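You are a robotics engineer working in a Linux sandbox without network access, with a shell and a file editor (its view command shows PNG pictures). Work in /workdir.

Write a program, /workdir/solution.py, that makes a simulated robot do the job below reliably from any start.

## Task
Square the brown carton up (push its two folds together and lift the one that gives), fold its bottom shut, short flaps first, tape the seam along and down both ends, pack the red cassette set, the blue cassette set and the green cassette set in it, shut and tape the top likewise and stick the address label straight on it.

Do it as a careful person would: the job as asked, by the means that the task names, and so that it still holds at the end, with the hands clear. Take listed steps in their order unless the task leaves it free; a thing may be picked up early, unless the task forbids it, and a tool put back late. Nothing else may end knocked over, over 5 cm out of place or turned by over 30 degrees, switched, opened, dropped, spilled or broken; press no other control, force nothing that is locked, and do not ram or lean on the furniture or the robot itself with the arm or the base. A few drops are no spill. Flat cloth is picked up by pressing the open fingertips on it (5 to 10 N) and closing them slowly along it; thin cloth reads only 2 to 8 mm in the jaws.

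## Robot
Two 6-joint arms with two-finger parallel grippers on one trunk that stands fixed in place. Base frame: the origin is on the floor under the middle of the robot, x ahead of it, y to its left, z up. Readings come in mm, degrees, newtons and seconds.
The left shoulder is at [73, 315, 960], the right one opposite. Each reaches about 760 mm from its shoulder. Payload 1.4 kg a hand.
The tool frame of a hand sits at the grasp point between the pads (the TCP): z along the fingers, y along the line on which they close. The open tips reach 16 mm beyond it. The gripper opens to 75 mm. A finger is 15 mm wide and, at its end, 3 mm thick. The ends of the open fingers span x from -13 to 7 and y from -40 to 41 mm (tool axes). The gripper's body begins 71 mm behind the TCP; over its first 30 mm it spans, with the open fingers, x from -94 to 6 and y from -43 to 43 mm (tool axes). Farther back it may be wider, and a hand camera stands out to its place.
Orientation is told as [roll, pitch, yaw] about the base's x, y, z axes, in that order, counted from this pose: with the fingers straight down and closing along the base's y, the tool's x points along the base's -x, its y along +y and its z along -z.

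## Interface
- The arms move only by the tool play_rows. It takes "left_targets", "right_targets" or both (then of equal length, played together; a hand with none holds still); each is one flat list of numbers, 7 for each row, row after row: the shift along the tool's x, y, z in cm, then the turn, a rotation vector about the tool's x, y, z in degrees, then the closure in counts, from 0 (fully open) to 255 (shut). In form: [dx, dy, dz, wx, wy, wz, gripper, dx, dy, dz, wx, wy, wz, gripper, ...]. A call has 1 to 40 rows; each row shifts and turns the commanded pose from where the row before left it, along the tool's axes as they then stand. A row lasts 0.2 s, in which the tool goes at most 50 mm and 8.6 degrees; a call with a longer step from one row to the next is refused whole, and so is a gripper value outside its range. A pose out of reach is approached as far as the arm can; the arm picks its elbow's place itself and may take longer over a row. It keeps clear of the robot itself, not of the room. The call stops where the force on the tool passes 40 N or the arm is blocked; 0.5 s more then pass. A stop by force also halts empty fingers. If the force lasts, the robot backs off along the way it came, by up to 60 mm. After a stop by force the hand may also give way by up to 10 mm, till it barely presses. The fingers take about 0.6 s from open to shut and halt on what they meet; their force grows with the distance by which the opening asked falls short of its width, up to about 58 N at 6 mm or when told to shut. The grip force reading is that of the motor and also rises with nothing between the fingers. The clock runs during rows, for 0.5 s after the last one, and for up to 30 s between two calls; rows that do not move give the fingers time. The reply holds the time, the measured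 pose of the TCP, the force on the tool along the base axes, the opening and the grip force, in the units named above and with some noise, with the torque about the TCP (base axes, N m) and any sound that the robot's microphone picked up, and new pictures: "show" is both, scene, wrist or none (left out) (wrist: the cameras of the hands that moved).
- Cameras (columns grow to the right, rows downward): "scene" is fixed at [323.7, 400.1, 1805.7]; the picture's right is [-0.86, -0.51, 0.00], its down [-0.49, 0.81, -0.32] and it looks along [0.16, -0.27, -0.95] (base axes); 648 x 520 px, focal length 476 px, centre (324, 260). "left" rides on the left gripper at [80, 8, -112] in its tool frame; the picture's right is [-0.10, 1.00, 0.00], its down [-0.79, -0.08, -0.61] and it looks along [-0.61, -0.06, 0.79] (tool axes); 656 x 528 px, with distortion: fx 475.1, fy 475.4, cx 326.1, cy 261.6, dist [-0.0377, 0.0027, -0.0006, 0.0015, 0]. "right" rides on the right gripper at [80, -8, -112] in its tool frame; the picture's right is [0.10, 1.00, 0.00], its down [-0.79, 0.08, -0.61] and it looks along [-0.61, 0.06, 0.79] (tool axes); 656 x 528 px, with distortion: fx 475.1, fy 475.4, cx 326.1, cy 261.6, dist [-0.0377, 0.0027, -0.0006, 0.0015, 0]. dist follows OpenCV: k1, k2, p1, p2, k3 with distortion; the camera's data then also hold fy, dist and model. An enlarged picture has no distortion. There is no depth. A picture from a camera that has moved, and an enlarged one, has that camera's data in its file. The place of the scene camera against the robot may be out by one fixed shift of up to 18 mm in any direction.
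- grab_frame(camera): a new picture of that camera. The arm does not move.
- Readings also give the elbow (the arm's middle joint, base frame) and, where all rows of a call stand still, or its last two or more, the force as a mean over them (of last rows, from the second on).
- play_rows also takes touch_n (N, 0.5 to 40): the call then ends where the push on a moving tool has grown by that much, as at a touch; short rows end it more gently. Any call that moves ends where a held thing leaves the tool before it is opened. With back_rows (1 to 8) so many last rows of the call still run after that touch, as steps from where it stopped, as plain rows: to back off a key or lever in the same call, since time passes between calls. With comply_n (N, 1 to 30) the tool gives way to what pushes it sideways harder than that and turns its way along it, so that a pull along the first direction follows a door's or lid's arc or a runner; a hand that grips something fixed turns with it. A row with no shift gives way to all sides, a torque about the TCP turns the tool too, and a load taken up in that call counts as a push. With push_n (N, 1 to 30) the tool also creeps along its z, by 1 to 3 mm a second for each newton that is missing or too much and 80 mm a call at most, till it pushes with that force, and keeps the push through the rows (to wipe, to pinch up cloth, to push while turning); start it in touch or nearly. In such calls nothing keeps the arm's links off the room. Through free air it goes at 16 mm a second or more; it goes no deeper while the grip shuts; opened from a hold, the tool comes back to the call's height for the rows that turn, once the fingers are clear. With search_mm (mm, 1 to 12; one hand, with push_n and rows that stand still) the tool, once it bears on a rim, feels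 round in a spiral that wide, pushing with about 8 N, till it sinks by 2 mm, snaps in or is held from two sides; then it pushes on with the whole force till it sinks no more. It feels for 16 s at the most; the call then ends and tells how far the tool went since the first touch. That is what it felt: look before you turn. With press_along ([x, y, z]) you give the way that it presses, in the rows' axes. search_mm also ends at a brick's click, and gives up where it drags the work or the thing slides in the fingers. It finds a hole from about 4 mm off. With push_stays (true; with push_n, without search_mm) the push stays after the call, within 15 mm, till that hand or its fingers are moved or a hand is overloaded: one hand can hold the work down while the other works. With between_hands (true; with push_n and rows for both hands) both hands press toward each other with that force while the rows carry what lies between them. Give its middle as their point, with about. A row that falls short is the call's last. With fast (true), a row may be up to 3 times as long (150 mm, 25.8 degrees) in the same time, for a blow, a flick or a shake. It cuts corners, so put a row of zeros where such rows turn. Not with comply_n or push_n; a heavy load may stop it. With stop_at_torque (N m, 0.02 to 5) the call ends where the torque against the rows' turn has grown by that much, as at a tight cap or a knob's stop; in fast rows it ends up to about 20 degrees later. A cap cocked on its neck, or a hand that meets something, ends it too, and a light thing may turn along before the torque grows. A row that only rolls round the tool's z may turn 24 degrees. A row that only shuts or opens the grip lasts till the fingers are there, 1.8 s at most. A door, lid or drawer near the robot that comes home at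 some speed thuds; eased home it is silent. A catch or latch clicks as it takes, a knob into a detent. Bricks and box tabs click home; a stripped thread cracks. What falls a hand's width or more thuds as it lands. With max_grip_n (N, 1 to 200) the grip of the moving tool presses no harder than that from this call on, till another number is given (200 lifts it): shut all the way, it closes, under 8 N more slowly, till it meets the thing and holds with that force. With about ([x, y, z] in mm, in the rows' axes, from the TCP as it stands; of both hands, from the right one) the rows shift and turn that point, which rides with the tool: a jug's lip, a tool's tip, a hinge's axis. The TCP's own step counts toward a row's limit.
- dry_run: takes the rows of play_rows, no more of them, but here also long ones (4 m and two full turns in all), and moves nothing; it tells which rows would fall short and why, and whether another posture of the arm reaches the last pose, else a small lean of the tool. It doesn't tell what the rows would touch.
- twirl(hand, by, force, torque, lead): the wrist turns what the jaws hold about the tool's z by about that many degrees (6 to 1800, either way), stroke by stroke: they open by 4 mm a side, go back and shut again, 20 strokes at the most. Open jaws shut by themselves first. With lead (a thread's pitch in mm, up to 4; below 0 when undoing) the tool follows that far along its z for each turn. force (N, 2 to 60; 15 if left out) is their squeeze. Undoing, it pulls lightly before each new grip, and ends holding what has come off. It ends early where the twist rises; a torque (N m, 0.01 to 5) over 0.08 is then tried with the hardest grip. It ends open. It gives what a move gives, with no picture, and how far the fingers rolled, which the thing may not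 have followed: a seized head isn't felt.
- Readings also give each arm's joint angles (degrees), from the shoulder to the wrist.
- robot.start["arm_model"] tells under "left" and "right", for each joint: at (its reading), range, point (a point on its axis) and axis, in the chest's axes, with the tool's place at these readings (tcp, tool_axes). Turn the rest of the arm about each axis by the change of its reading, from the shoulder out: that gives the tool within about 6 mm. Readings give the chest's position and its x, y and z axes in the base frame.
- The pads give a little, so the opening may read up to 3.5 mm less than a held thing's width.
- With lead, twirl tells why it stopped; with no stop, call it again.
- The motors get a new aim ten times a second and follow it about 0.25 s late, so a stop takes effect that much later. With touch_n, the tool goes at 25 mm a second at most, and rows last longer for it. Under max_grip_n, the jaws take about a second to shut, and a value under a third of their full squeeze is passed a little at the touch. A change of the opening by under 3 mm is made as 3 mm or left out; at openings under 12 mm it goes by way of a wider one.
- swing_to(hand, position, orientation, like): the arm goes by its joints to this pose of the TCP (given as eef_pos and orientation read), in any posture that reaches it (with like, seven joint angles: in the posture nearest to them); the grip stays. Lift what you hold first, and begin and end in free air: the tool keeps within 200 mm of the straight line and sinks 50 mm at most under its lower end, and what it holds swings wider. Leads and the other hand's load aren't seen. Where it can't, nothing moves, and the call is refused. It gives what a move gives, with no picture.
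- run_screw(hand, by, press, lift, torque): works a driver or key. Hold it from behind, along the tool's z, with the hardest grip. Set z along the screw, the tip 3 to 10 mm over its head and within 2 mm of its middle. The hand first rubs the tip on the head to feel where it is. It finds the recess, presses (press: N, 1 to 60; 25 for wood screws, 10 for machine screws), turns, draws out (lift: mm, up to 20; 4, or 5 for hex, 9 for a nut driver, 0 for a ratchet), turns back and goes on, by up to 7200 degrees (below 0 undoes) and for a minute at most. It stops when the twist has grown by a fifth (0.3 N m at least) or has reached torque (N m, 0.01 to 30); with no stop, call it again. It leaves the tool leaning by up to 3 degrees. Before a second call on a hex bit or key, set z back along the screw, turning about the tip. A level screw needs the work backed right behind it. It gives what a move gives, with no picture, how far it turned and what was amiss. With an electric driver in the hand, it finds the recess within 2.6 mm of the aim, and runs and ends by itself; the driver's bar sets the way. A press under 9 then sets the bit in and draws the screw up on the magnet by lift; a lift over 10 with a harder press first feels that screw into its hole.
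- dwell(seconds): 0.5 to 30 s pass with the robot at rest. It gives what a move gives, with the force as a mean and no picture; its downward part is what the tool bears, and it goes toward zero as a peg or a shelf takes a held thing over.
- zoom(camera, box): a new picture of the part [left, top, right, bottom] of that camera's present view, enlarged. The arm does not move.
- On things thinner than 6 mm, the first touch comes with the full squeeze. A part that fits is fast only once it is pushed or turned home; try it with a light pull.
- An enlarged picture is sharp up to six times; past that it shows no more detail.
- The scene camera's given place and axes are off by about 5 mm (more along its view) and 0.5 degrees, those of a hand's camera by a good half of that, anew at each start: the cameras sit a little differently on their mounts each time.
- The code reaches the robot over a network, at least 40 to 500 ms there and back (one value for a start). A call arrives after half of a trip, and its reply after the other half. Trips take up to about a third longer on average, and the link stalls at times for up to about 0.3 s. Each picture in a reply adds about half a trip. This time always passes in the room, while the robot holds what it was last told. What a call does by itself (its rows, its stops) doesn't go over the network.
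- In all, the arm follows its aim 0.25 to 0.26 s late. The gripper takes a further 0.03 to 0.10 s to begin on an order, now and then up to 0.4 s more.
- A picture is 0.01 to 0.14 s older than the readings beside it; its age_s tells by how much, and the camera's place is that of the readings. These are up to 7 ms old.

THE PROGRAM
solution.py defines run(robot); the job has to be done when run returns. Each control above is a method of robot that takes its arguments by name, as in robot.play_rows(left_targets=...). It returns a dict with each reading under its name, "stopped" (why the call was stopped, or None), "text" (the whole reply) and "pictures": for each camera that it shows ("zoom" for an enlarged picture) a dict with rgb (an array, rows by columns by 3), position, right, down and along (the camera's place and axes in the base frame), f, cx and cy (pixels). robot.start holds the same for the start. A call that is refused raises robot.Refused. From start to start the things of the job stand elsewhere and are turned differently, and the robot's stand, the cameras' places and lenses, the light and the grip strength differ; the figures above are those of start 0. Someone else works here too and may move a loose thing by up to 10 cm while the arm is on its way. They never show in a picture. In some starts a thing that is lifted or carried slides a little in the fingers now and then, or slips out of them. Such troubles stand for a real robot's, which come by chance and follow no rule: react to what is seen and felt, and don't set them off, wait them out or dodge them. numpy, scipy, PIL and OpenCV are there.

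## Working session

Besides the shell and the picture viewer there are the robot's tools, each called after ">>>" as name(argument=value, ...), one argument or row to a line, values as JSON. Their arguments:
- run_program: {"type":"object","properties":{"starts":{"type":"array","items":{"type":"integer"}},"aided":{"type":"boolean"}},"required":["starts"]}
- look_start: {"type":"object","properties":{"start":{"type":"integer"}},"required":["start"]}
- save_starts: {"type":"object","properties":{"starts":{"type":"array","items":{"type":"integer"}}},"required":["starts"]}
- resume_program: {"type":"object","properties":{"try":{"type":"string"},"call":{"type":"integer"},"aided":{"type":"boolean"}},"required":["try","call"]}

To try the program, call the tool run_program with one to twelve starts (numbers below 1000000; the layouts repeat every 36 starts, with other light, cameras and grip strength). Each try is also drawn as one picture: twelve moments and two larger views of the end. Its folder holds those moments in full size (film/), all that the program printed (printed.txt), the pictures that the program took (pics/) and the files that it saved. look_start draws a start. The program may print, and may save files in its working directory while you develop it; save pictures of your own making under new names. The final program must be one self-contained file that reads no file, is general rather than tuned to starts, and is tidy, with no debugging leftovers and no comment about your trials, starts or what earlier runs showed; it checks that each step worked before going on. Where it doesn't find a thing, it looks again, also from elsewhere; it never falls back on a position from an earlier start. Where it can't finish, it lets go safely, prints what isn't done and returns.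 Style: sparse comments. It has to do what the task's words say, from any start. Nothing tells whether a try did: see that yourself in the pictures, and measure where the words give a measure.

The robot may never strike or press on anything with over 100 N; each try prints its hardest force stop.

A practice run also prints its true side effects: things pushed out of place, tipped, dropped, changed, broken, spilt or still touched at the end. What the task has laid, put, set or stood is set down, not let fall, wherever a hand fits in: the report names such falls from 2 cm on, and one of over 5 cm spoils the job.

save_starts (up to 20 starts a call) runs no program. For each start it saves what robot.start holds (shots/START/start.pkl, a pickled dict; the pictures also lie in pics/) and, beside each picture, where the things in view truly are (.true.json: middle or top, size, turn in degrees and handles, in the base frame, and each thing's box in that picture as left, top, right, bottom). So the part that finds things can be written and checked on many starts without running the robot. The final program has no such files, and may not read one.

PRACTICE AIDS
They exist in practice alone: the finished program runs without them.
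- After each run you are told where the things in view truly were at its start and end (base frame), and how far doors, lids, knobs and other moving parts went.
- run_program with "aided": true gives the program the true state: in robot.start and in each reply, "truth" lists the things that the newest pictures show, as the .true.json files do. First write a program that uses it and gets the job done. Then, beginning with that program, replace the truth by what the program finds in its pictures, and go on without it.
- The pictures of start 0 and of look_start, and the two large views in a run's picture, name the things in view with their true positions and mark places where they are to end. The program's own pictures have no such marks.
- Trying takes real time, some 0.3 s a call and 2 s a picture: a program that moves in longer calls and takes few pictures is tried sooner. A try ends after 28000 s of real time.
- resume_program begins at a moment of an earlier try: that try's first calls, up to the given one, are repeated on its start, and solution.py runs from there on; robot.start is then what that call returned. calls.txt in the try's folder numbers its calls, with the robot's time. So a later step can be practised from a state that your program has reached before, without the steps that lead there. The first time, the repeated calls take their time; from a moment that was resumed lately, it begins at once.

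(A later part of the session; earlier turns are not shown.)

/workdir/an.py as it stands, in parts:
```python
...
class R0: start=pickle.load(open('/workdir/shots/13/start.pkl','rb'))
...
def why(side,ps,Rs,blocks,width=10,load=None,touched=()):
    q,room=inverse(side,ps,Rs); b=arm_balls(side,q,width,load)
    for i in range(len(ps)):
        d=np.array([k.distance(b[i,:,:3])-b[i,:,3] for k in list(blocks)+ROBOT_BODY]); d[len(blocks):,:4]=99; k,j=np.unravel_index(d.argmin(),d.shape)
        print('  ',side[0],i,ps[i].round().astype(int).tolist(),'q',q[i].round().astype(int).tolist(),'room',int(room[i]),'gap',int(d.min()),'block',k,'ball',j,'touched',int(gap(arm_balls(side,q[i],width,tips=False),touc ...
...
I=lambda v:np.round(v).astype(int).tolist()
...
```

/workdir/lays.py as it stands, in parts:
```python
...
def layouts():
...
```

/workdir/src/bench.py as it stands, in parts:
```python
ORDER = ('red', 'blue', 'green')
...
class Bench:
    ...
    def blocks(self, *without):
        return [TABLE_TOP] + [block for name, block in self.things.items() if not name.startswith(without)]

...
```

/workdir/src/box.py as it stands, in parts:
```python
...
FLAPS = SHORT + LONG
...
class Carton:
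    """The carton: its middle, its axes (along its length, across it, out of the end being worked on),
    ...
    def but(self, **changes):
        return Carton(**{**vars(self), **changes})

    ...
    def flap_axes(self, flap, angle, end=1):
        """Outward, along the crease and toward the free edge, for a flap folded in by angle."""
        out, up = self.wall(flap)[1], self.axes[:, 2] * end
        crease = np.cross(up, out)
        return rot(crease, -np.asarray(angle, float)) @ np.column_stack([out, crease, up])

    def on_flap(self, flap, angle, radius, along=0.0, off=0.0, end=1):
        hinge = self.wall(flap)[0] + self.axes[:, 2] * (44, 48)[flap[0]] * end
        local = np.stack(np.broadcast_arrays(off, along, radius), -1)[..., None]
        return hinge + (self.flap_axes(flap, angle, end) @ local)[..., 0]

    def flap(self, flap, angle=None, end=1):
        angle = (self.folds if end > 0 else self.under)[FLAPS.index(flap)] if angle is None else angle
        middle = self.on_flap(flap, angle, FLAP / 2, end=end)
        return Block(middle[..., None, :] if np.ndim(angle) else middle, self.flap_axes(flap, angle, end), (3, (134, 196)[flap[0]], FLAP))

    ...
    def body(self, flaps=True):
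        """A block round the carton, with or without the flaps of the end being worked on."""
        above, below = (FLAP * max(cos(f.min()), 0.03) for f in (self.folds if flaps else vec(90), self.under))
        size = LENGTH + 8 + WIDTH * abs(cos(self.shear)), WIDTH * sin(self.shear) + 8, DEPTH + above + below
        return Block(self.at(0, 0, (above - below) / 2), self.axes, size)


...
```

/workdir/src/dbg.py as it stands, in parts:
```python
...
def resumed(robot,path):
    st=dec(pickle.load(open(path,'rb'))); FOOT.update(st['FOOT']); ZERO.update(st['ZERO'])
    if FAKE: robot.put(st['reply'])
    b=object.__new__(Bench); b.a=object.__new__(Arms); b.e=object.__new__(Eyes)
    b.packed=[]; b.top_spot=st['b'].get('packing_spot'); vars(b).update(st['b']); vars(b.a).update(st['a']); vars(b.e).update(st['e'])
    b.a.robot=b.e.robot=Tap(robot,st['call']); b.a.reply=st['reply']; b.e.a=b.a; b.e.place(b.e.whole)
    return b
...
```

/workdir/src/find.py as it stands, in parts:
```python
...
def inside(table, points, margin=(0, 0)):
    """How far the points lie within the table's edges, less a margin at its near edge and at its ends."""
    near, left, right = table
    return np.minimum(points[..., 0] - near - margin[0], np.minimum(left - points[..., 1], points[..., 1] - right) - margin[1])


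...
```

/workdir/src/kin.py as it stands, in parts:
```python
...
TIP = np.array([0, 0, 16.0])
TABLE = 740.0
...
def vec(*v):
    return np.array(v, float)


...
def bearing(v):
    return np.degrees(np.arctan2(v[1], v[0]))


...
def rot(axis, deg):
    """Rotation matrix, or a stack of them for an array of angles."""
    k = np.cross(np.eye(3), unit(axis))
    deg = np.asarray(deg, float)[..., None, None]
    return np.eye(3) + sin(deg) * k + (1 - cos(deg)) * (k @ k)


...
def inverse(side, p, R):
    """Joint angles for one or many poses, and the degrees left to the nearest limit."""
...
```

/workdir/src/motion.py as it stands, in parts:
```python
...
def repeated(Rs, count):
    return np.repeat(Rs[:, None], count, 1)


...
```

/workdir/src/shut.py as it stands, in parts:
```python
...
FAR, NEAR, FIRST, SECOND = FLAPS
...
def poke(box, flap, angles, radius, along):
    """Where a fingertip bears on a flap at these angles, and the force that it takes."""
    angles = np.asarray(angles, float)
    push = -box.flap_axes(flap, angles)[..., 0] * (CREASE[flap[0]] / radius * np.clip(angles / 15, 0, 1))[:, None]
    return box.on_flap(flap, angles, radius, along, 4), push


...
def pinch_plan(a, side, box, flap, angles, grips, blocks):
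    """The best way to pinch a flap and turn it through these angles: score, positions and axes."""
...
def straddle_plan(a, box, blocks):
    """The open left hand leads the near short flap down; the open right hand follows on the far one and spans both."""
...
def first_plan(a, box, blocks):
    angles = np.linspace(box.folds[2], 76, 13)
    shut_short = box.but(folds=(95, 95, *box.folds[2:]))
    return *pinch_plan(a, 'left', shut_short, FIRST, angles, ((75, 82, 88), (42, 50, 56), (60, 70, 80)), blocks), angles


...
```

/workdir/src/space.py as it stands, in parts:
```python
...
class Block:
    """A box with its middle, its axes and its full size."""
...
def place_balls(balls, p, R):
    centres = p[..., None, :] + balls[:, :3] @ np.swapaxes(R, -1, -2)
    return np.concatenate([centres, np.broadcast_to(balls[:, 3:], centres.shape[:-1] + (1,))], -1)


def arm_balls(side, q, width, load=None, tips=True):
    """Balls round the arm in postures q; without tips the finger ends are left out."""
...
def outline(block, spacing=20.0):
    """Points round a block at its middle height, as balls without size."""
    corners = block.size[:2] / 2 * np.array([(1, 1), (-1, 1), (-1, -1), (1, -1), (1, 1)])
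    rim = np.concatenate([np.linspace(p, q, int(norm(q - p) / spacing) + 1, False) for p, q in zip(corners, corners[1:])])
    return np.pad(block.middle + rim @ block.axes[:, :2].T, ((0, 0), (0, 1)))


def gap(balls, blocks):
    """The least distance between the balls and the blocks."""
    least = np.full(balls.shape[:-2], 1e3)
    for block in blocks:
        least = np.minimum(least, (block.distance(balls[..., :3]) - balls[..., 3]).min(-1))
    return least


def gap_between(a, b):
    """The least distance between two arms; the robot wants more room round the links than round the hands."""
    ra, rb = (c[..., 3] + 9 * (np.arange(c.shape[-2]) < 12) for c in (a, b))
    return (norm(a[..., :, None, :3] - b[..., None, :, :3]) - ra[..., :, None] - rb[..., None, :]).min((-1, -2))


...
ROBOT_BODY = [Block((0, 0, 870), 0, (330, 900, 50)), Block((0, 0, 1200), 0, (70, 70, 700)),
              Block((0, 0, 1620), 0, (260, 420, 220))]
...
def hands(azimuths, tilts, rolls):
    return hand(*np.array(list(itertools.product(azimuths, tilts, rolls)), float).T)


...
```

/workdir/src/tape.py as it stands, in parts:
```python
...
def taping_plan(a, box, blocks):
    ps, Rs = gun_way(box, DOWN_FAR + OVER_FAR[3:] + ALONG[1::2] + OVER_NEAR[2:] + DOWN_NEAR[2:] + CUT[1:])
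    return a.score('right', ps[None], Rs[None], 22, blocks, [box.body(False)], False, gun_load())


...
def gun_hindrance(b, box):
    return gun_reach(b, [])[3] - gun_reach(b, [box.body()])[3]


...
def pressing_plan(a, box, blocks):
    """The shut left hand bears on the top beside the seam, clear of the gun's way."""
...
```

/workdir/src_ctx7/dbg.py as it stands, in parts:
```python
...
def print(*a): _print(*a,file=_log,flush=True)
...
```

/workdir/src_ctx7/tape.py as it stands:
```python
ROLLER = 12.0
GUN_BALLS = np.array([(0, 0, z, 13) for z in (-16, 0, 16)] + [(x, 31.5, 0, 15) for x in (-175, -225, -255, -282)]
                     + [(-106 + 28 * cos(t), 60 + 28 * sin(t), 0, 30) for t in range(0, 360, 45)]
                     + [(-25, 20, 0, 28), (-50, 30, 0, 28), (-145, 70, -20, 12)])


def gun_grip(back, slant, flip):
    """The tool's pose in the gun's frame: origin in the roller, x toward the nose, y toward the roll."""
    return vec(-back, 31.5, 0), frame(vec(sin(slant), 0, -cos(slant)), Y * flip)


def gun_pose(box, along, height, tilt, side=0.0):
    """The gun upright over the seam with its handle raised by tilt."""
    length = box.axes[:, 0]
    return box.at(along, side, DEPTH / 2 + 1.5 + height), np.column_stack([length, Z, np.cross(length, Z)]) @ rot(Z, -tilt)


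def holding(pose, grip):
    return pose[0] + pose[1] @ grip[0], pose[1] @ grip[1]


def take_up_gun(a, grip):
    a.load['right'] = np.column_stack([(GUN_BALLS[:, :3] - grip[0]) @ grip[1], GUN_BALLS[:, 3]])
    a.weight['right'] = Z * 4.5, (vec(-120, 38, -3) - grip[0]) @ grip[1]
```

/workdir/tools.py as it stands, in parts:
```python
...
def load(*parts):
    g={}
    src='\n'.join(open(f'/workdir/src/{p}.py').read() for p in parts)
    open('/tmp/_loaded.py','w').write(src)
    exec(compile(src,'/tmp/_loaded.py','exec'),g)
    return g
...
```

View /tmp/m.png

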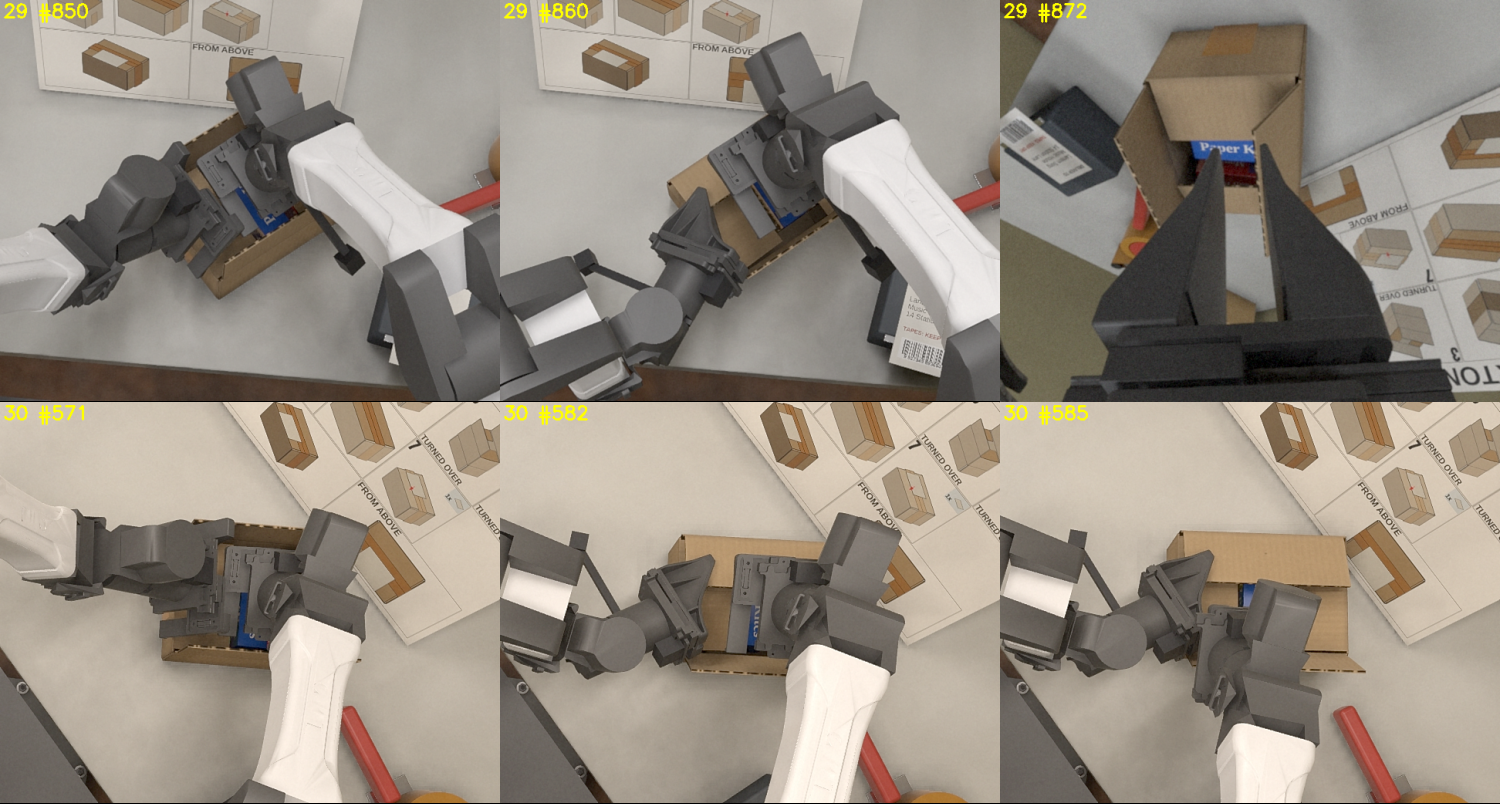

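```bash
cd /workdir && cat src/tape.py
```

```text
ROLLER = vec(141, -51.5, 0)
GUN_BALLS = np.array([(0, 0, z, 13) for z in (-16, 0, 16)] + [(x, 31.5, 0, 15) for x in (-175, -225, -255, -282)]
                     + [(-106 + 28 * cos(t), 60 + 28 * sin(t), 0, 30) for t in range(0, 360, 45)]
                     + [(-25, 20, 0, 28), (-50, 30, 0, 28), (-145, 70, -20, 12)])
# The tool's pose in the gun's frame, which has its origin in the roller, x toward the nose and y toward the roll.
GUN_GRIP = vec(-178, 31.5, 0), frame(vec(sin(18), 0, -cos(18)), -Y)
GUN_WEIGHT, GUN_MIDDLE = 4.5, vec(-120, 38, -3)
# The roller's way: along the carton, over its top, the handle's tilt, and the push along the carton and up.
DOWN_FAR = [(135, 35, 80, 0, 0), (130, -50, 80, 0, 0)]
UP_FAR = [(116, -50, 80, -5, 0), (116, -36, 80, -5, 1.3), (116, -20, 80, -5, 1.3), (116, -4, 80, -5, 1.3)]
OVER_FAR = [(120, -2, 80, 0, 0), (118, 19, 78, 0, 0), (98, 19, 75, 0, 0), (98, 12, 75, 0, -6), (72, 12, 72, -1.5, -6)]
ALONG = [(x, 12, tilt, -1.5, -6) for x, tilt in ((50, 62), (20, 55), (-10, 50), (-40, 45), (-70, 38), (-97, 35))]
OVER_NEAR = [(-104, 16, 35, 0, 0), (-128, 15, 35, 0, 0), (-128, -17, 32, 0, 0)]
DOWN_NEAR = [(-116, -17, 32, 5, 0), (-116, -32, 32, 5, -1.3), (-116, -46, 32, 5, -1.3)]
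CUT = [(-122, -46, 32, 0, 0), (-124, -46, 50, 0, 0), (-140, -25, 50, 0, 0), (-140, 90, 55, 0, 0)]


def gun_pose(box, along, height, tilt):
    """The gun upright over the seam with its handle raised by tilt."""
    length = box.axes[:, 0]
    return box.at(along, 0, DEPTH / 2 + 1.5 + height), np.column_stack([length, Z, np.cross(length, Z)]) @ rot(Z, -tilt)


def gun_load():
    return np.column_stack([(GUN_BALLS[:, :3] - GUN_GRIP[0]) @ GUN_GRIP[1], GUN_BALLS[:, 3]])


def gun_way(box, way):
    return map(np.array, zip(*(holding(gun_pose(box, *k[:3]), GUN_GRIP) for k in way)))


def taping_plan(a, box, blocks):
    ps, Rs = gun_way(box, DOWN_FAR + OVER_FAR[3:] + ALONG[1::2] + OVER_NEAR[2:] + DOWN_NEAR[2:] + CUT[1:])
    return a.score('right', ps[None], Rs[None], 22, blocks, [box.body(False)], False, gun_load())


def gun_on_table(b):
    return vec(*b.gun[:2], TABLE + 29) + rot(Z, b.gun[2]) @ ROLLER, rot(Z, b.gun[2])


def gun_again(b, views):
    """Where the gun lies now, first sought where it lay."""
    others = b.solids('gun')
    pose = best_fit(lambda k: gun_parts(*k)[:1], [b.gun], (4, 4, 2), views, 'red', [*others, gun_parts(*b.gun)[1]], 4, least=0.6)
    return find_gun(views, others) if pose is None else pose


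def gun_reach(b, blocks):
    """The hand's pose at the lying gun. Far out the fingers lean, and the gun rolls into line with them as it rises.

    Also returns how far the handle has to rise for that, and a score."""
    (p, R), leans = holding(gun_on_table(b), GUN_GRIP), np.arange(0, 37, 4)
    ps, Rs = p + np.outer(sin(leans), Z * 6), rot(heading(b.gun[2]), leans) @ R
    around = b.blocks('gun', 'carton', *ORDER) + blocks
    score = np.minimum(b.a.score('right', ps[:, None] + np.outer((0, 75), Z), repeated(Rs, 2), 52, around, other=False), 8) - leans / 8
    best = np.argmax(score)
    return ps[best], Rs[best], 38 * sin(leans[best]), score[best]


def gun_hindrance(b, box):
    return gun_reach(b, [])[3] - gun_reach(b, [box.body()])[3]


def take_gun(b):
    """Lifts the gun by its handle."""
    a = b.a
    for _ in range(5):
        old, (p, R, *_) = b.gun, gun_reach(b, carton_parts(b.box))
        a.closure['right'] = counts(52)
        a.reach('right', p + Z * 75, R, parts(b))
        pose = gun_again(b, [b.e.hand('right'), b.e.scene(p, 450)])
        note('gun', old, pose)
        b.set_gun(b.search('tape gun', lambda views: gun_again(b, views), p, ['right']) if pose is None else pose)
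        if pose is None or norm(b.gun - old) > 12:
            continue
        p, R, rise, score = gun_reach(b, carton_parts(b.box))
        note('gun reach', rise, score)
        a.move('right', p + Z * 45, R)
        a.move('right', p, speed=12)
        a.settle('right', p, np.zeros(3), 1.5)
        if 17 < a.grip('right', 0, max_grip_n=12) < 27 + rise:
            a.play({'right': [(p + Z * rise * share, R) for share in (0.3, 0.6, 1, 1)]}, max_grip_n=200)
            a.hold('right', gun_load(), GUN_WEIGHT, (GUN_MIDDLE - GUN_GRIP[0]) @ GUN_GRIP[1])
            del b.things['gun'], b.things['gun handle']
            a.play({'right': glide(a.aim['right'], (p + Z * 35, R), 8) + glide((p + Z * 35, R), (p + Z * 70, R), 15)})
            note('gun lifted', a.opening('right'))
            return
        a.grip('right', 52)
        a.move('right', p + Z * 75, R)
    raise Trouble('the tape gun could not be gripped')


def put_gun_back(b):
    a, (p, R, rise, _) = b.a, gun_reach(b, carton_parts(b.box))
    a.reach('right', p + Z * 60, R, parts(b))
    a.move('right', p + Z * (rise + 8), speed=12)
    a.shift('right', -Z * 6, speed=3)
    a.hold('right', None)
    a.play({'right': [(p + Z * (rise - 1), R)] * 2 + [(p + Z * rise * share, R, counts(52 - 30 * share)) for share in np.linspace(0.9, 0, 8)]})
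    a.shift('right', Z * 80)
    b.set_gun(b.gun)


class Roller:
    """Leads the gun's roller over the carton; slip is where it truly is less where it reads, in the carton's axes."""

    def __init__(self, b):
        self.b, self.slip, self.at = b, np.zeros(3), -GUN_GRIP[0] @ GUN_GRIP[1]

    def pose(self, along, height, tilt, push, lift):
        box = self.b.box
        p, R = holding(gun_pose(box, along, height, tilt), GUN_GRIP)
        return braced('right', p - box.axes @ self.slip, R, box.axes[:, 0] * push + Z * lift, self.at)

    def miss(self, along, height, *_):
        """What the roller lacks of that place, in the carton's axes."""
        box = self.b.box
        return (gun_pose(box, along, height, 0)[0] - self.b.a.point('right', self.at)) @ box.axes - self.slip

    def follow(self, way):
        """Returns how many lengths of tape were heard to come off the roll."""
        a, stops = self.b.a, [self.b.a.aim['right']] + [self.pose(*k) for k in way]
        if a.play({'right': through(stops, 8, 4, self.at)}):
            raise Blocked('the tape gun is held up')
        gspy(self.b, GUN_GRIP, way[-1]); note('      slip', self.slip, 'miss', self.miss(*way[-1]), a.heard)
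        return a.heard.count('rip')

    def press(self, place, axis):
        """Presses on a face, which shows where the roller is along that axis."""
        rips = self.follow([place])
        self.slip[axis] += np.clip(self.miss(*place)[axis], -14, 14)
        return rips + self.follow([place])

    def line_up(self, place):
        """Lines the roller up with the seam, by the camera of the hand that holds the flaps."""
        b, sides = self.b, np.arange(-60, 60.1, 0.5)
        view, box = b.e.hand('left'), b.box
        turns, spans = np.arange(-8, 8.1, 0.5), np.arange(-20, 96, 2.0)
        lines = box.at(0, 0, DEPTH / 2 + 1.5) + (rot(Z, turns) @ box.axes[:, 0])[:, None] * spans[:, None]
        strips = lines[:, None] + np.outer(sides, box.axes[:, 1])[:, None]
        light, free = (vec(*(view.sample(image, strip) for strip in strips)) for image in (view.tones()[..., 1], view.free))
        dips = ((ndimage.median_filter(light, (1, 31, 1)) - light) * ndimage.minimum_filter1d(free, 15, 1)).mean(-1)
        turn, side = np.unravel_index(np.argmax(ndimage.uniform_filter1d(dips, 5)), dips.shape)
        note('seam', turns[turn], sides[side], dips.max())
        if dips.max() > 0.12:
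            b.set_box(box.but(middle=box.at(0, sides[side], 0), axes=rot(Z, turns[turn]) @ box.axes))
        box, roller = b.box, b.a.point('right', self.at)
        lines = (roller - box.axes[:, 0] * 12 + np.outer(np.arange(-4, 16), Z))[:, None] + np.outer(sides, box.axes[:, 1])
        tape = view.sample(view.mask('tape'), lines).mean(0)
        match = np.convolve(tape, np.r_[[-1] * 16, [1] * 100, [-1] * 16] / 100, 'same')
        note('roller', sides[np.argmax(match)], match.max())
        if match.max() > 0.4:
            self.slip[1] = sides[np.argmax(match)]

    def tape_wall(self, clear, way):
        """Rolls over a wall; if no tape comes, again a little to either side."""
        for side in (0, 7, -14):
            self.slip[1] += side
            self.follow(clear)
            if self.press(way[0], 0) + self.follow(way[1:]):
                return True
            self.follow([(clear[-1][0], *way[-1][1:3], 0, 0)])
            clear = clear[-1:]
        self.slip[1] += 7
        return False


def hold_shut(b):
    """Presses both long flaps down with the open left hand; returns whether they lie flat."""
    a, box = b.a, b.box
    length, across = box.axes.T[:2]
    side = 0.5 * FLAP * (sin(box.folds[3]) - sin(box.folds[2]))
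    heights, widths = vec(135, 105, 90, 75, 64, 56, 51, 50), vec(75, 75, 75, 70, 62, 54, 48, 48)
    tips = np.array([box.at(-20, side * share, h) for share, h in zip(np.clip((heights - 60) / 45, 0, 1), heights)])
    leans = np.array([frame(length * sin(t) - Z * cos(t), across) for t in (40, 45, 35)])
    scores, ps, Rs = tip_plan(a, 'left', tips, leans, b.blocks('carton'), [box.body(False)], 75, other=True)
    score, _, axes = best_path((np.minimum(scores, (8, 7, 3)), ps, Rs))
    note('hold', score, axes[0].T @ box.axes)
    path = tip_path('left', tips, np.outer((0, 0, 3, 7, 10, 11, 12, 12), -Z), axes)
    a.closure['left'] = 0
    a.travel('left', *path[0], parts(b))
    if b.box_moved(['left']):
        return False
    a.play({'left': [(*pose, counts(width)) for pose, width in zip(path, widths) for _ in range(2)]})
    spy(b, 'held')
    note('tips', (a.point('left') - box.middle) @ box.axes)
    b.set_box(box.but(folds=(90, 90, 90, 90)))
    return a.point('left')[2] < box.middle[2] + DEPTH / 2 + 12


def pressing_plan(a, box, blocks):
    """The shut left hand bears on the top beside the seam, clear of the gun's way."""
    way = OVER_FAR[-1:] + ALONG[::2] + ALONG[-1:] + DOWN_NEAR[-1:] + CUT[1::2]
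    right = arm_balls('right', inverse('right', *gun_way(box, way))[0], 22, gun_load())
    leans = hands(bearing(-box.axes[:, 1]) + vec(0, 15, 30, 45, 60), (25, 40, 55), range(-180, 1, 45))
    options = []
    for along in (-20, 20):
        score, ps, Rs = tip_plan(a, 'left', np.array([box.at(along, 57, h) for h in (95, 50)]), leans, blocks, [box.body(False)])
        apart = gap_between(arm_balls('left', inverse('left', ps[:, 1:], Rs[:, 1:])[0], 0), right).min(-1)
        options.append(best_path((np.minimum(np.minimum(score, apart / 2 - 2), 9) - 2 * Rs[:, 0, 2, 2] - 1, ps, Rs)))
    return max(options, key=lambda option: option[0])


def press_top(b):
    a = b.a
    score, ps, Rs = pressing_plan(a, b.box, b.blocks('carton'))
    note('press', score, (ps[1] - b.box.middle) @ b.box.axes, Rs[0].T @ b.box.axes)
    a.closure['left'] = 255
    a.travel('left', ps[0], Rs[0], b.blocks())
    a.move('left', ps[1] + Z * 8, speed=12)
    a.move('left', *braced('left', ps[1], Rs[1], -Z * 13), speed=4)


def lay_strip(b):
    """Lays one strip up the far wall, along the seam and down the near wall; returns whether all of it was heard."""
    a, roller = b.a, Roller(b)
    a.reach('right', *roller.pose(*DOWN_FAR[0]), parts(b))
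    a.level('right')
    if not hold_shut(b):
        return False
    roller.line_up(DOWN_FAR[0])
    if not roller.tape_wall(DOWN_FAR, UP_FAR):
        roller.follow(DOWN_FAR[::-1])
        return False
    roller.follow(OVER_FAR[:3])
    rips = roller.press(OVER_FAR[3], 2) + roller.follow(OVER_FAR[4:])
    lift_off(a, 'left', b.box)
    press_top(b)
    spy(b, 'pressed')
    rips += roller.follow(ALONG[:-1])
    roller.slip[2] += np.clip(roller.miss(*ALONG[-2])[2], -10, 10)
    edge = ALONG[-1][0] + roller.miss(*ALONG[-2])[0]
    rips += roller.follow([(edge, *ALONG[-1][1:])])
    roller.slip[0] -= 9
    whole = roller.tape_wall(OVER_NEAR, DOWN_NEAR)
    roller.follow(CUT)
    return whole and rips >= 6


def lift_off(a, side, box):
    """Takes a hand that presses on the carton's top off it."""
    p, R = a.pose(side)
    if p[2] < box.middle[2] + DEPTH / 2 + 45:
        a.move(side, p + Z * 10, R, speed=5)
        a.shift(side, Z * 15 - R[:, 2] * 55)


def near_end_bare(b):
    """Whether the left camera sees bare card where the strip should end."""
    box = b.box
    length, across = box.axes.T[:2]
    points = box.at(-LENGTH / 2 - 3.5, 0, DEPTH / 2) - np.outer((12, 20, 28), Z)
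    view = b.e.look('left', points[1], b.blocks(), bearing(length), 40, 330)
    rows = points[:, None] + np.outer((-50, -42, -34, -12, 0, 12, 34, 42, 50), across)
    step = vec(-0.5, 1, -0.5) @ view.sample(view.tones(), rows).reshape(3, 3, 3, 3).mean((0, 2))
    note('near end', norm(step - step.mean()) * 100, unit(points[1] - view.p) @ length * 100)
    return view.sample(view.free, rows).min() > 0.9 and unit(points[1] - view.p) @ length > 0.5 and norm(step - step.mean()) < 0.05


def tape(b):
    """Tapes the upper end's seam and puts the gun back."""
    a, blocks = b.a, b.blocks('carton', 'gun')
    for _ in range(4):
        whole = False
        if min(taping_plan(a, b.box, blocks)[0], pressing_plan(a, b.box, blocks)[0], 10 - gun_hindrance(b, b.box)) < 3:
            bring_box(b, b.spot)
        try:
            take_gun(b)
            try:
                whole = lay_strip(b)
            except Blocked:
                a.shift('right', Z * 110)
            note('strip', whole)
            lift_off(a, 'left', b.box)
            a.park('left', b.blocks())
            put_gun_back(b)
        except Slipped:
            a.hold('right', None)
            a.shift('right', Z * 60)
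            lift_off(a, 'left', b.box)
            b.set_gun(b.search('tape gun', lambda views: gun_again(b, views), gun_on_table(b)[0]))
        b.see_box((8, 5, 1, 10), [b.box.but(folds=(85, 85, 45, 45))])
        if whole and b.box.folds[2:].min() > 75 and (FAKE or not near_end_bare(b)):
            return b.set_box(b.box.but(folds=[90] * 4))
    raise Trouble('the seam does not get taped')
```

```bash
cd /workdir && grep -h -E '^first ' runs/081_start*/log.txt runs/07[678]*/log.txt | sed 's/[][(),]/ /g; s/\. / /g; s/  */ /g' | awk '{k=int($3) " " $6 " " $7 " " $8; n[k]++; s[k]=s[k] " " $2} END{for(k in n) print k, "n=" n[k], substr(s[k],1,100)}' | sort | head -20; cat > /tmp/t6.py <<'E'
import sys; sys.path.insert(0,'/workdir')
from an import *
for st in (29,30):
    b=resumed(R0,f'/workdir/runs/081_start{st}/ck_9.pkl'); a=b.a; blocks=b.blocks('carton',*ORDER)
    print(st,I(b.gun),I(b.label),I(b.things['leaflet'].middle),b.table)
    for p in ((455,-30,-40),(470,-30,-40),(470,-50,-40),(485,-50,-40),(470,-10,-30),(485,-10,-30),(470,-30,-25),(470,30,-25),(485,10,-20),(470,-70,-45),(500,-50,-30)):
        box=Carton((*p[:2],TABLE+50),p[2],under=[90]*4)
        rim = outline(Block((*box.middle[:2], TABLE + 30), box.axes, box.body().size))
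        print(p,I([min(inside(b.table, rim).min() - 10, gap(rim, blocks[1:]) - 25),9-gun_hindrance(b,box),taping_plan(a, box, b.blocks('carton', 'gun', *ORDER))[0],first_plan(a,box,blocks)[0],straddle_plan(a,box,blocks)[0],pressing_plan(a,box,blocks)[0]]),end=' ')
    print()
E
python3 /tmp/t6.py
```

```text
-72 -0.17 -0.01 -0.98 n=1  2.8
-72 -0.17 -0.02 -0.98 n=1  2.8
-76 -0.5 0.01 -0.87 n=1  -0.8
-76 -0.5 0.87 -0.01 n=1  -21.8
-77 -0.5 0.87 -0.01 n=1  -21.8
-82 -0.34 0 -0.94 n=1  1.5
-82 -0.34 0.01 -0.94 n=1  2.1
-83 -0.34 0.02 -0.94 n=1  4.0
-84 -0.17 -0.02 -0.98 n=1  3.8
-84 -0.34 0.01 -0.94 n=1  4.4
-85 -0.17 0 -0.98 n=1  3.5
-85 -0.34 -0.02 -0.94 n=1  3.3
-85 -0.5 0.01 -0.87 n=1  -0.4
-86 -0.17 -0 -0.98 n=1  5.5
-86 -0.34 -0 -0.94 n=1  3.5
-86 -0.34 -0.01 -0.94 n=2  4.5 3.8
-86 -0.34 -0.02 -0.94 n=2  4.1 3.9
-86 -0.34 -0.03 -0.94 n=1  4.3
-86 -0.34 0 -0.94 n=1  4.7
-86 -0.34 0.01 -0.94 n=1  4.8
29 [530, -405, -62] [296, -294, -102] [719, 18, 831] (np.float64(232.5), np.float64(660.0), np.float64(-615.0))
(455, -30, -40) [-1, 9, 6, 0, 9, 10] (470, -30, -40) [-14, 9, 14, -5, 9, 10] (470, -50, -40) [-15, 9, 14, -3, 9, 10] (485, -50, -40) [-28, 9, 4, -1, 9, 10] (470, -10, -30) [-13, 9, 3, -2, 9, 10] (485, -10, -30) [-26, 9, -7, -1, 9, 10] (470, -30, -25) [-12, 9, -2, -3, 9, 10] (470, 30, -25) [-11, 9, -2, -6, 9, 10] (485, 10, -20) [-22, 9, -16, 2, 9, 10] (470, -70, -45) [-14, 9, 15, -2, 9, 9] (500, -50, -30) [-40, 9, -17, 5, 9, 10] 
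30 [469, -352, -100] [265, -271, -93] [724, 10, 831] (np.float64(167.5), np.float64(740.0), np.float64(-675.0))
(455, -30, -40) [4, 9, 6, 0, 9, 10] (470, -30, -40) [-9, 9, 14, 0, 9, 10] (470, -50, -40) [-9, 6, 14, -5, 9, 10] (485, -50, -40) [-22, 6, 9, -3, 9, 10] (470, -10, -30) [-8, 9, 3, -5, 9, 10] (485, -10, -30) [-21, 9, -2, -3, 9, 10] (470, -30, -25) [-7, 9, 0, -1, 9, 10] (470, 30, -25) [-6, 9, 0, -6, 9, 10] (485, 10, -20) [-17, 9, -11, 0, 9, 10] (470, -70, -45) [-24, -4, 15, -4, 9, 9] (500, -50, -30) [-34, 9, -12, 3, 9, 10] 
```

```bash
cd /workdir && cat > /tmp/t6.py <<'E'
import sys; sys.path.insert(0,'/workdir')
from an import *
b=resumed(R0,f'/workdir/runs/081_start30/ck_9.pkl'); a=b.a; blocks=b.blocks('carton',*ORDER)
box=Carton((455,-30,TABLE+50),-40,under=[90]*4); ss=box.but(folds=(95,95,0,0)); angles=np.linspace(0,76,13)
for lean in (60,70,80):
  for roll in (90,-90):
    s,ps,Rs=pinch_plan(a,'left',ss,FIRST,angles,((82,88),(50,56),(lean,)),blocks)
    ps=ss.on_flap(FIRST,angles,50,85); Rs=ss.flap_axes(FIRST,angles)@rot(X,180-lean)@rot(Z,roll)
    print(lean,roll,round(s,1)); why('left',ps[::6],Rs[::6],blocks+[ss.flap(f) for f in FLAPS if f!=FIRST],6,touched=[ss.body(False)])
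best=[]
for p in itertools.product(range(410,521,15),range(-130,101,20),range(-65,-4,10)):
    box=Carton((*p[:2],TABLE+50),p[2],under=[90]*4)
    rim = outline(Block((*box.middle[:2], TABLE + 30), box.axes, box.body().size)); r=gap(rim, blocks[1:])
    if r<12: continue
    t=taping_plan(a, box, b.blocks('carton', 'gun', *ORDER))[0]
    if t<4: continue
    f=pinch_plan(a,'left',box.but(folds=(95,95,0,0)),FIRST,angles,((75,82,88),(42,50,56),(70,80)),blocks)[0]
    best.append((round(f,1),p,int(r),int(t)))
print(sorted(best)[::-1][:12])
E
python3 /tmp/t6.py
```

```text
60 90 -0.1
   l 0 [436, 80, 888] q [25, 22, 151, -52, 77, 173] room -52 gap 35 block 6 ball 38 touched 30
   l 1 [416, 56, 877] q [38, 29, 154, -69, 106, 145] room -25 gap 25 block 6 ball 35 touched 21
   l 2 [405, 43, 850] q [45, 53, 151, -104, 124, 107] room -20 gap -10 block 8 ball 8 touched 0
60 -90 -0.1
   l 0 [436, 80, 888] q [27, 10, 137, -27, 79, -6] room 37 gap 43 block 6 ball 43 touched 54
   l 1 [416, 56, 877] q [47, 17, 142, -43, 114, -31] room 32 gap 28 block 7 ball 12 touched 36
   l 2 [405, 43, 850] q [58, 46, 139, -85, 136, -70] room 0 gap -12 block 8 ball 8 touched 0
70 90 -11.5
   l 0 [436, 80, 888] q [25, 34, 154, -76, 76, 175] room -54 gap 28 block 6 ball 38 touched 23
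   l 1 [416, 56, 877] q [34, 41, 155, -89, 96, 142] room -22 gap 12 block 8 ball 8 touched 15
   l 2 [405, 43, 850] q [39, 57, 151, -112, 108, 105] room -27 gap -2 block 8 ball 8 touched 0
70 -90 -11.5
   l 0 [436, 80, 888] q [26, 13, 146, -48, 77, -5] room 29 gap 45 block 6 ball 43 touched 50
   l 1 [416, 56, 877] q [44, 21, 149, -64, 106, -35] room 20 gap 33 block 6 ball 43 touched 33
   l 2 [405, 43, 850] q [55, 49, 144, -97, 124, -73] room -12 gap -16 block 8 ball 8 touched 0
80 90 -21.7
   l 0 [436, 80, 888] q [25, 48, 151, -99, 75, 178] room -57 gap 21 block 6 ball 38 touched 15
   l 1 [416, 56, 877] q [30, 52, 152, -105, 86, 141] room -21 gap 13 block 6 ball 38 touched 8
   l 2 [405, 43, 850] q [32, 60, 149, -116, 92, 104] room -31 gap 3 block 6 ball 35 touched 0
80 -90 -21.7
   l 0 [436, 80, 888] q [26, 21, 151, -72, 76, -2] room 12 gap 47 block 6 ball 43 touched 46
   l 1 [416, 56, 877] q [41, 29, 154, -84, 97, -37] room 0 gap 25 block 8 ball 8 touched 30
   l 2 [405, 43, 850] q [50, 53, 148, -107, 110, -75] room -23 gap -15 block 8 ball 8 touched 0
[(np.float64(-0.6), (470, -70, -35), 15, 8), (np.float64(-1.4), (470, -50, -35), 15, 8), (np.float64(-5.0), (470, -30, -35), 16, 8), (np.float64(-7.6), (470, -50, -45), 17, 15), (np.float64(-8.0), (485, -50, -65), 16, 15), (np.float64(-8.7), (470, -10, -35), 16, 8), (np.float64(-9.4), (455, -50, -45), 18, 13), (np.float64(-10.2), (485, -30, -65), 16, 15), (np.float64(-10.6), (470, -50, -65), 20, 15), (np.float64(-11.1), (470, -30, -45), 17, 15), (np.float64(-11.1), (470, -50, -55), 15, 15), (np.float64(-12.2), (485, -10, -65), 17, 15)]
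```

```bash
cd /workdir && cat > /tmp/t6.py <<'E'
import sys; sys.path.insert(0,'/workdir')
from an import *
b=resumed(R0,f'/workdir/runs/081_start30/ck_9.pkl'); a=b.a; blocks=b.blocks('carton',*ORDER)
print(I(b.things['leaflet'].axes[:,0]*100))
box=Carton((470,-50,TABLE+50),-35,under=[90]*4); ss=box.but(folds=(95,95,0,0)); across=box.axes[:,1]
dense=np.array([(x,y,z,0) for x in np.linspace(-94,6,11) for y in np.linspace(-43,43,7) for z in (-71,-85,-101)])
for lean in (60,65,70,80):
  for along,rad in ((75,42),(88,42),(88,56)):
    out=[]
    for last in (64,70,76):
        ps=ss.on_flap(FIRST,vec(last),rad,along); Rs=ss.flap_axes(FIRST,vec(last))@rot(X,180-lean)@rot(Z,-90)
        q,room=inverse('left',ps,Rs); bl=arm_balls('left',q,6)
        out.append(I([room[0],gap(bl[:,4:],ROBOT_BODY)[0],gap(bl,[ss.flap(SECOND)])[0],gap(place_balls(dense,ps,Rs),[ss.flap(SECOND)])[0]]))
    ps=ss.on_flap(FIRST,vec(66),rad,along); Rs=ss.flap_axes(FIRST,vec(66))@rot(X,180-lean)@rot(Z,-90); bl=arm_balls('left',inverse('left',ps,Rs)[0],6)
    ap=[]
    for al in (-62,-40,-20):
        tips,_=poke(box,SECOND,vec(0,15,31),60,al); R=hands(bearing(across)+vec(0),(30,),(0,))[0]
        ap.append(int(gap_between(arm_balls('right',inverse('right',tips-R@TIP,repeated(R[None],3)[0])[0],0),bl).min()))
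    print(lean,along,rad,out,ap)
E
python3 /tmp/t6.py; python3 - <<'E'
import pickle,numpy as np
L=pickle.load(open('/workdir/layouts.pkl','rb')); print(sorted((int(l['leaf'][0]),k) for k,l in (L.items() if isinstance(L,dict) else enumerate(L))))
E
```

```text
[-1, -100, 0]
60 75 42 [[24, 29, -8, 0], [17, 17, -11, -1], [9, 11, -11, 0]] [7, 29, 47]
60 88 42 [[22, 21, -4, 4], [15, 8, -8, 4], [7, 2, -9, 5]] [20, 41, 56]
60 88 56 [[25, 22, -7, 10], [18, 6, -9, 10], [10, -4, -4, 12]] [18, 34, 49]
65 75 42 [[15, 20, -3, 2], [9, 11, -7, 2], [3, 8, -10, 2]] [16, 38, 55]
65 88 42 [[13, 12, 2, 15], [7, 2, 0, 15], [0, -2, 0, 15]] [29, 50, 65]
65 88 56 [[16, 11, 0, 17], [10, -2, 0, 18], [3, -7, 1, 19]] [26, 42, 58]
70 75 42 [[7, 13, 1, 12], [2, 8, -3, 12], [-3, 6, -4, 12]] [25, 47, 64]
70 88 42 [[5, 4, 11, 25], [0, -2, 9, 25], [-6, -4, 9, 25]] [38, 59, 74]
70 88 56 [[7, 3, 9, 25], [2, -7, 9, 26], [-4, -10, 9, 27]] [35, 51, 68]
80 75 42 [[-7, 8, 17, 31], [-10, 6, 15, 31], [-14, 4, 14, 31]] [43, 64, 79]
80 88 42 [[-10, -2, 29, 44], [-13, -4, 27, 44], [-16, -6, 26, 44]] [56, 74, 90]
80 88 56 [[-8, -7, 26, 44], [-11, -9, 25, 44], [-15, -11, 25, 44]] [48, 66, 81]
[(623, 19), (640, 30), (640, 33), (643, 13), (645, 27), (650, 28), (650, 31), (650, 32), (652, 2), (660, 4), (665, 12), (665, 35), (667, 16), (669, 21), (685, 29), (694, 22), (695, 24), (699, 3), (700, 9), (700, 26), (708, 15), (710, 34), (719, 18), (724, 6), (727, 23), (729, 5), (744, 8), (750, 25), (778, 20), (782, 1), (788, 17), (789, 14), (793, 10), (794, 11), (800, 0), (841, 7)]
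```

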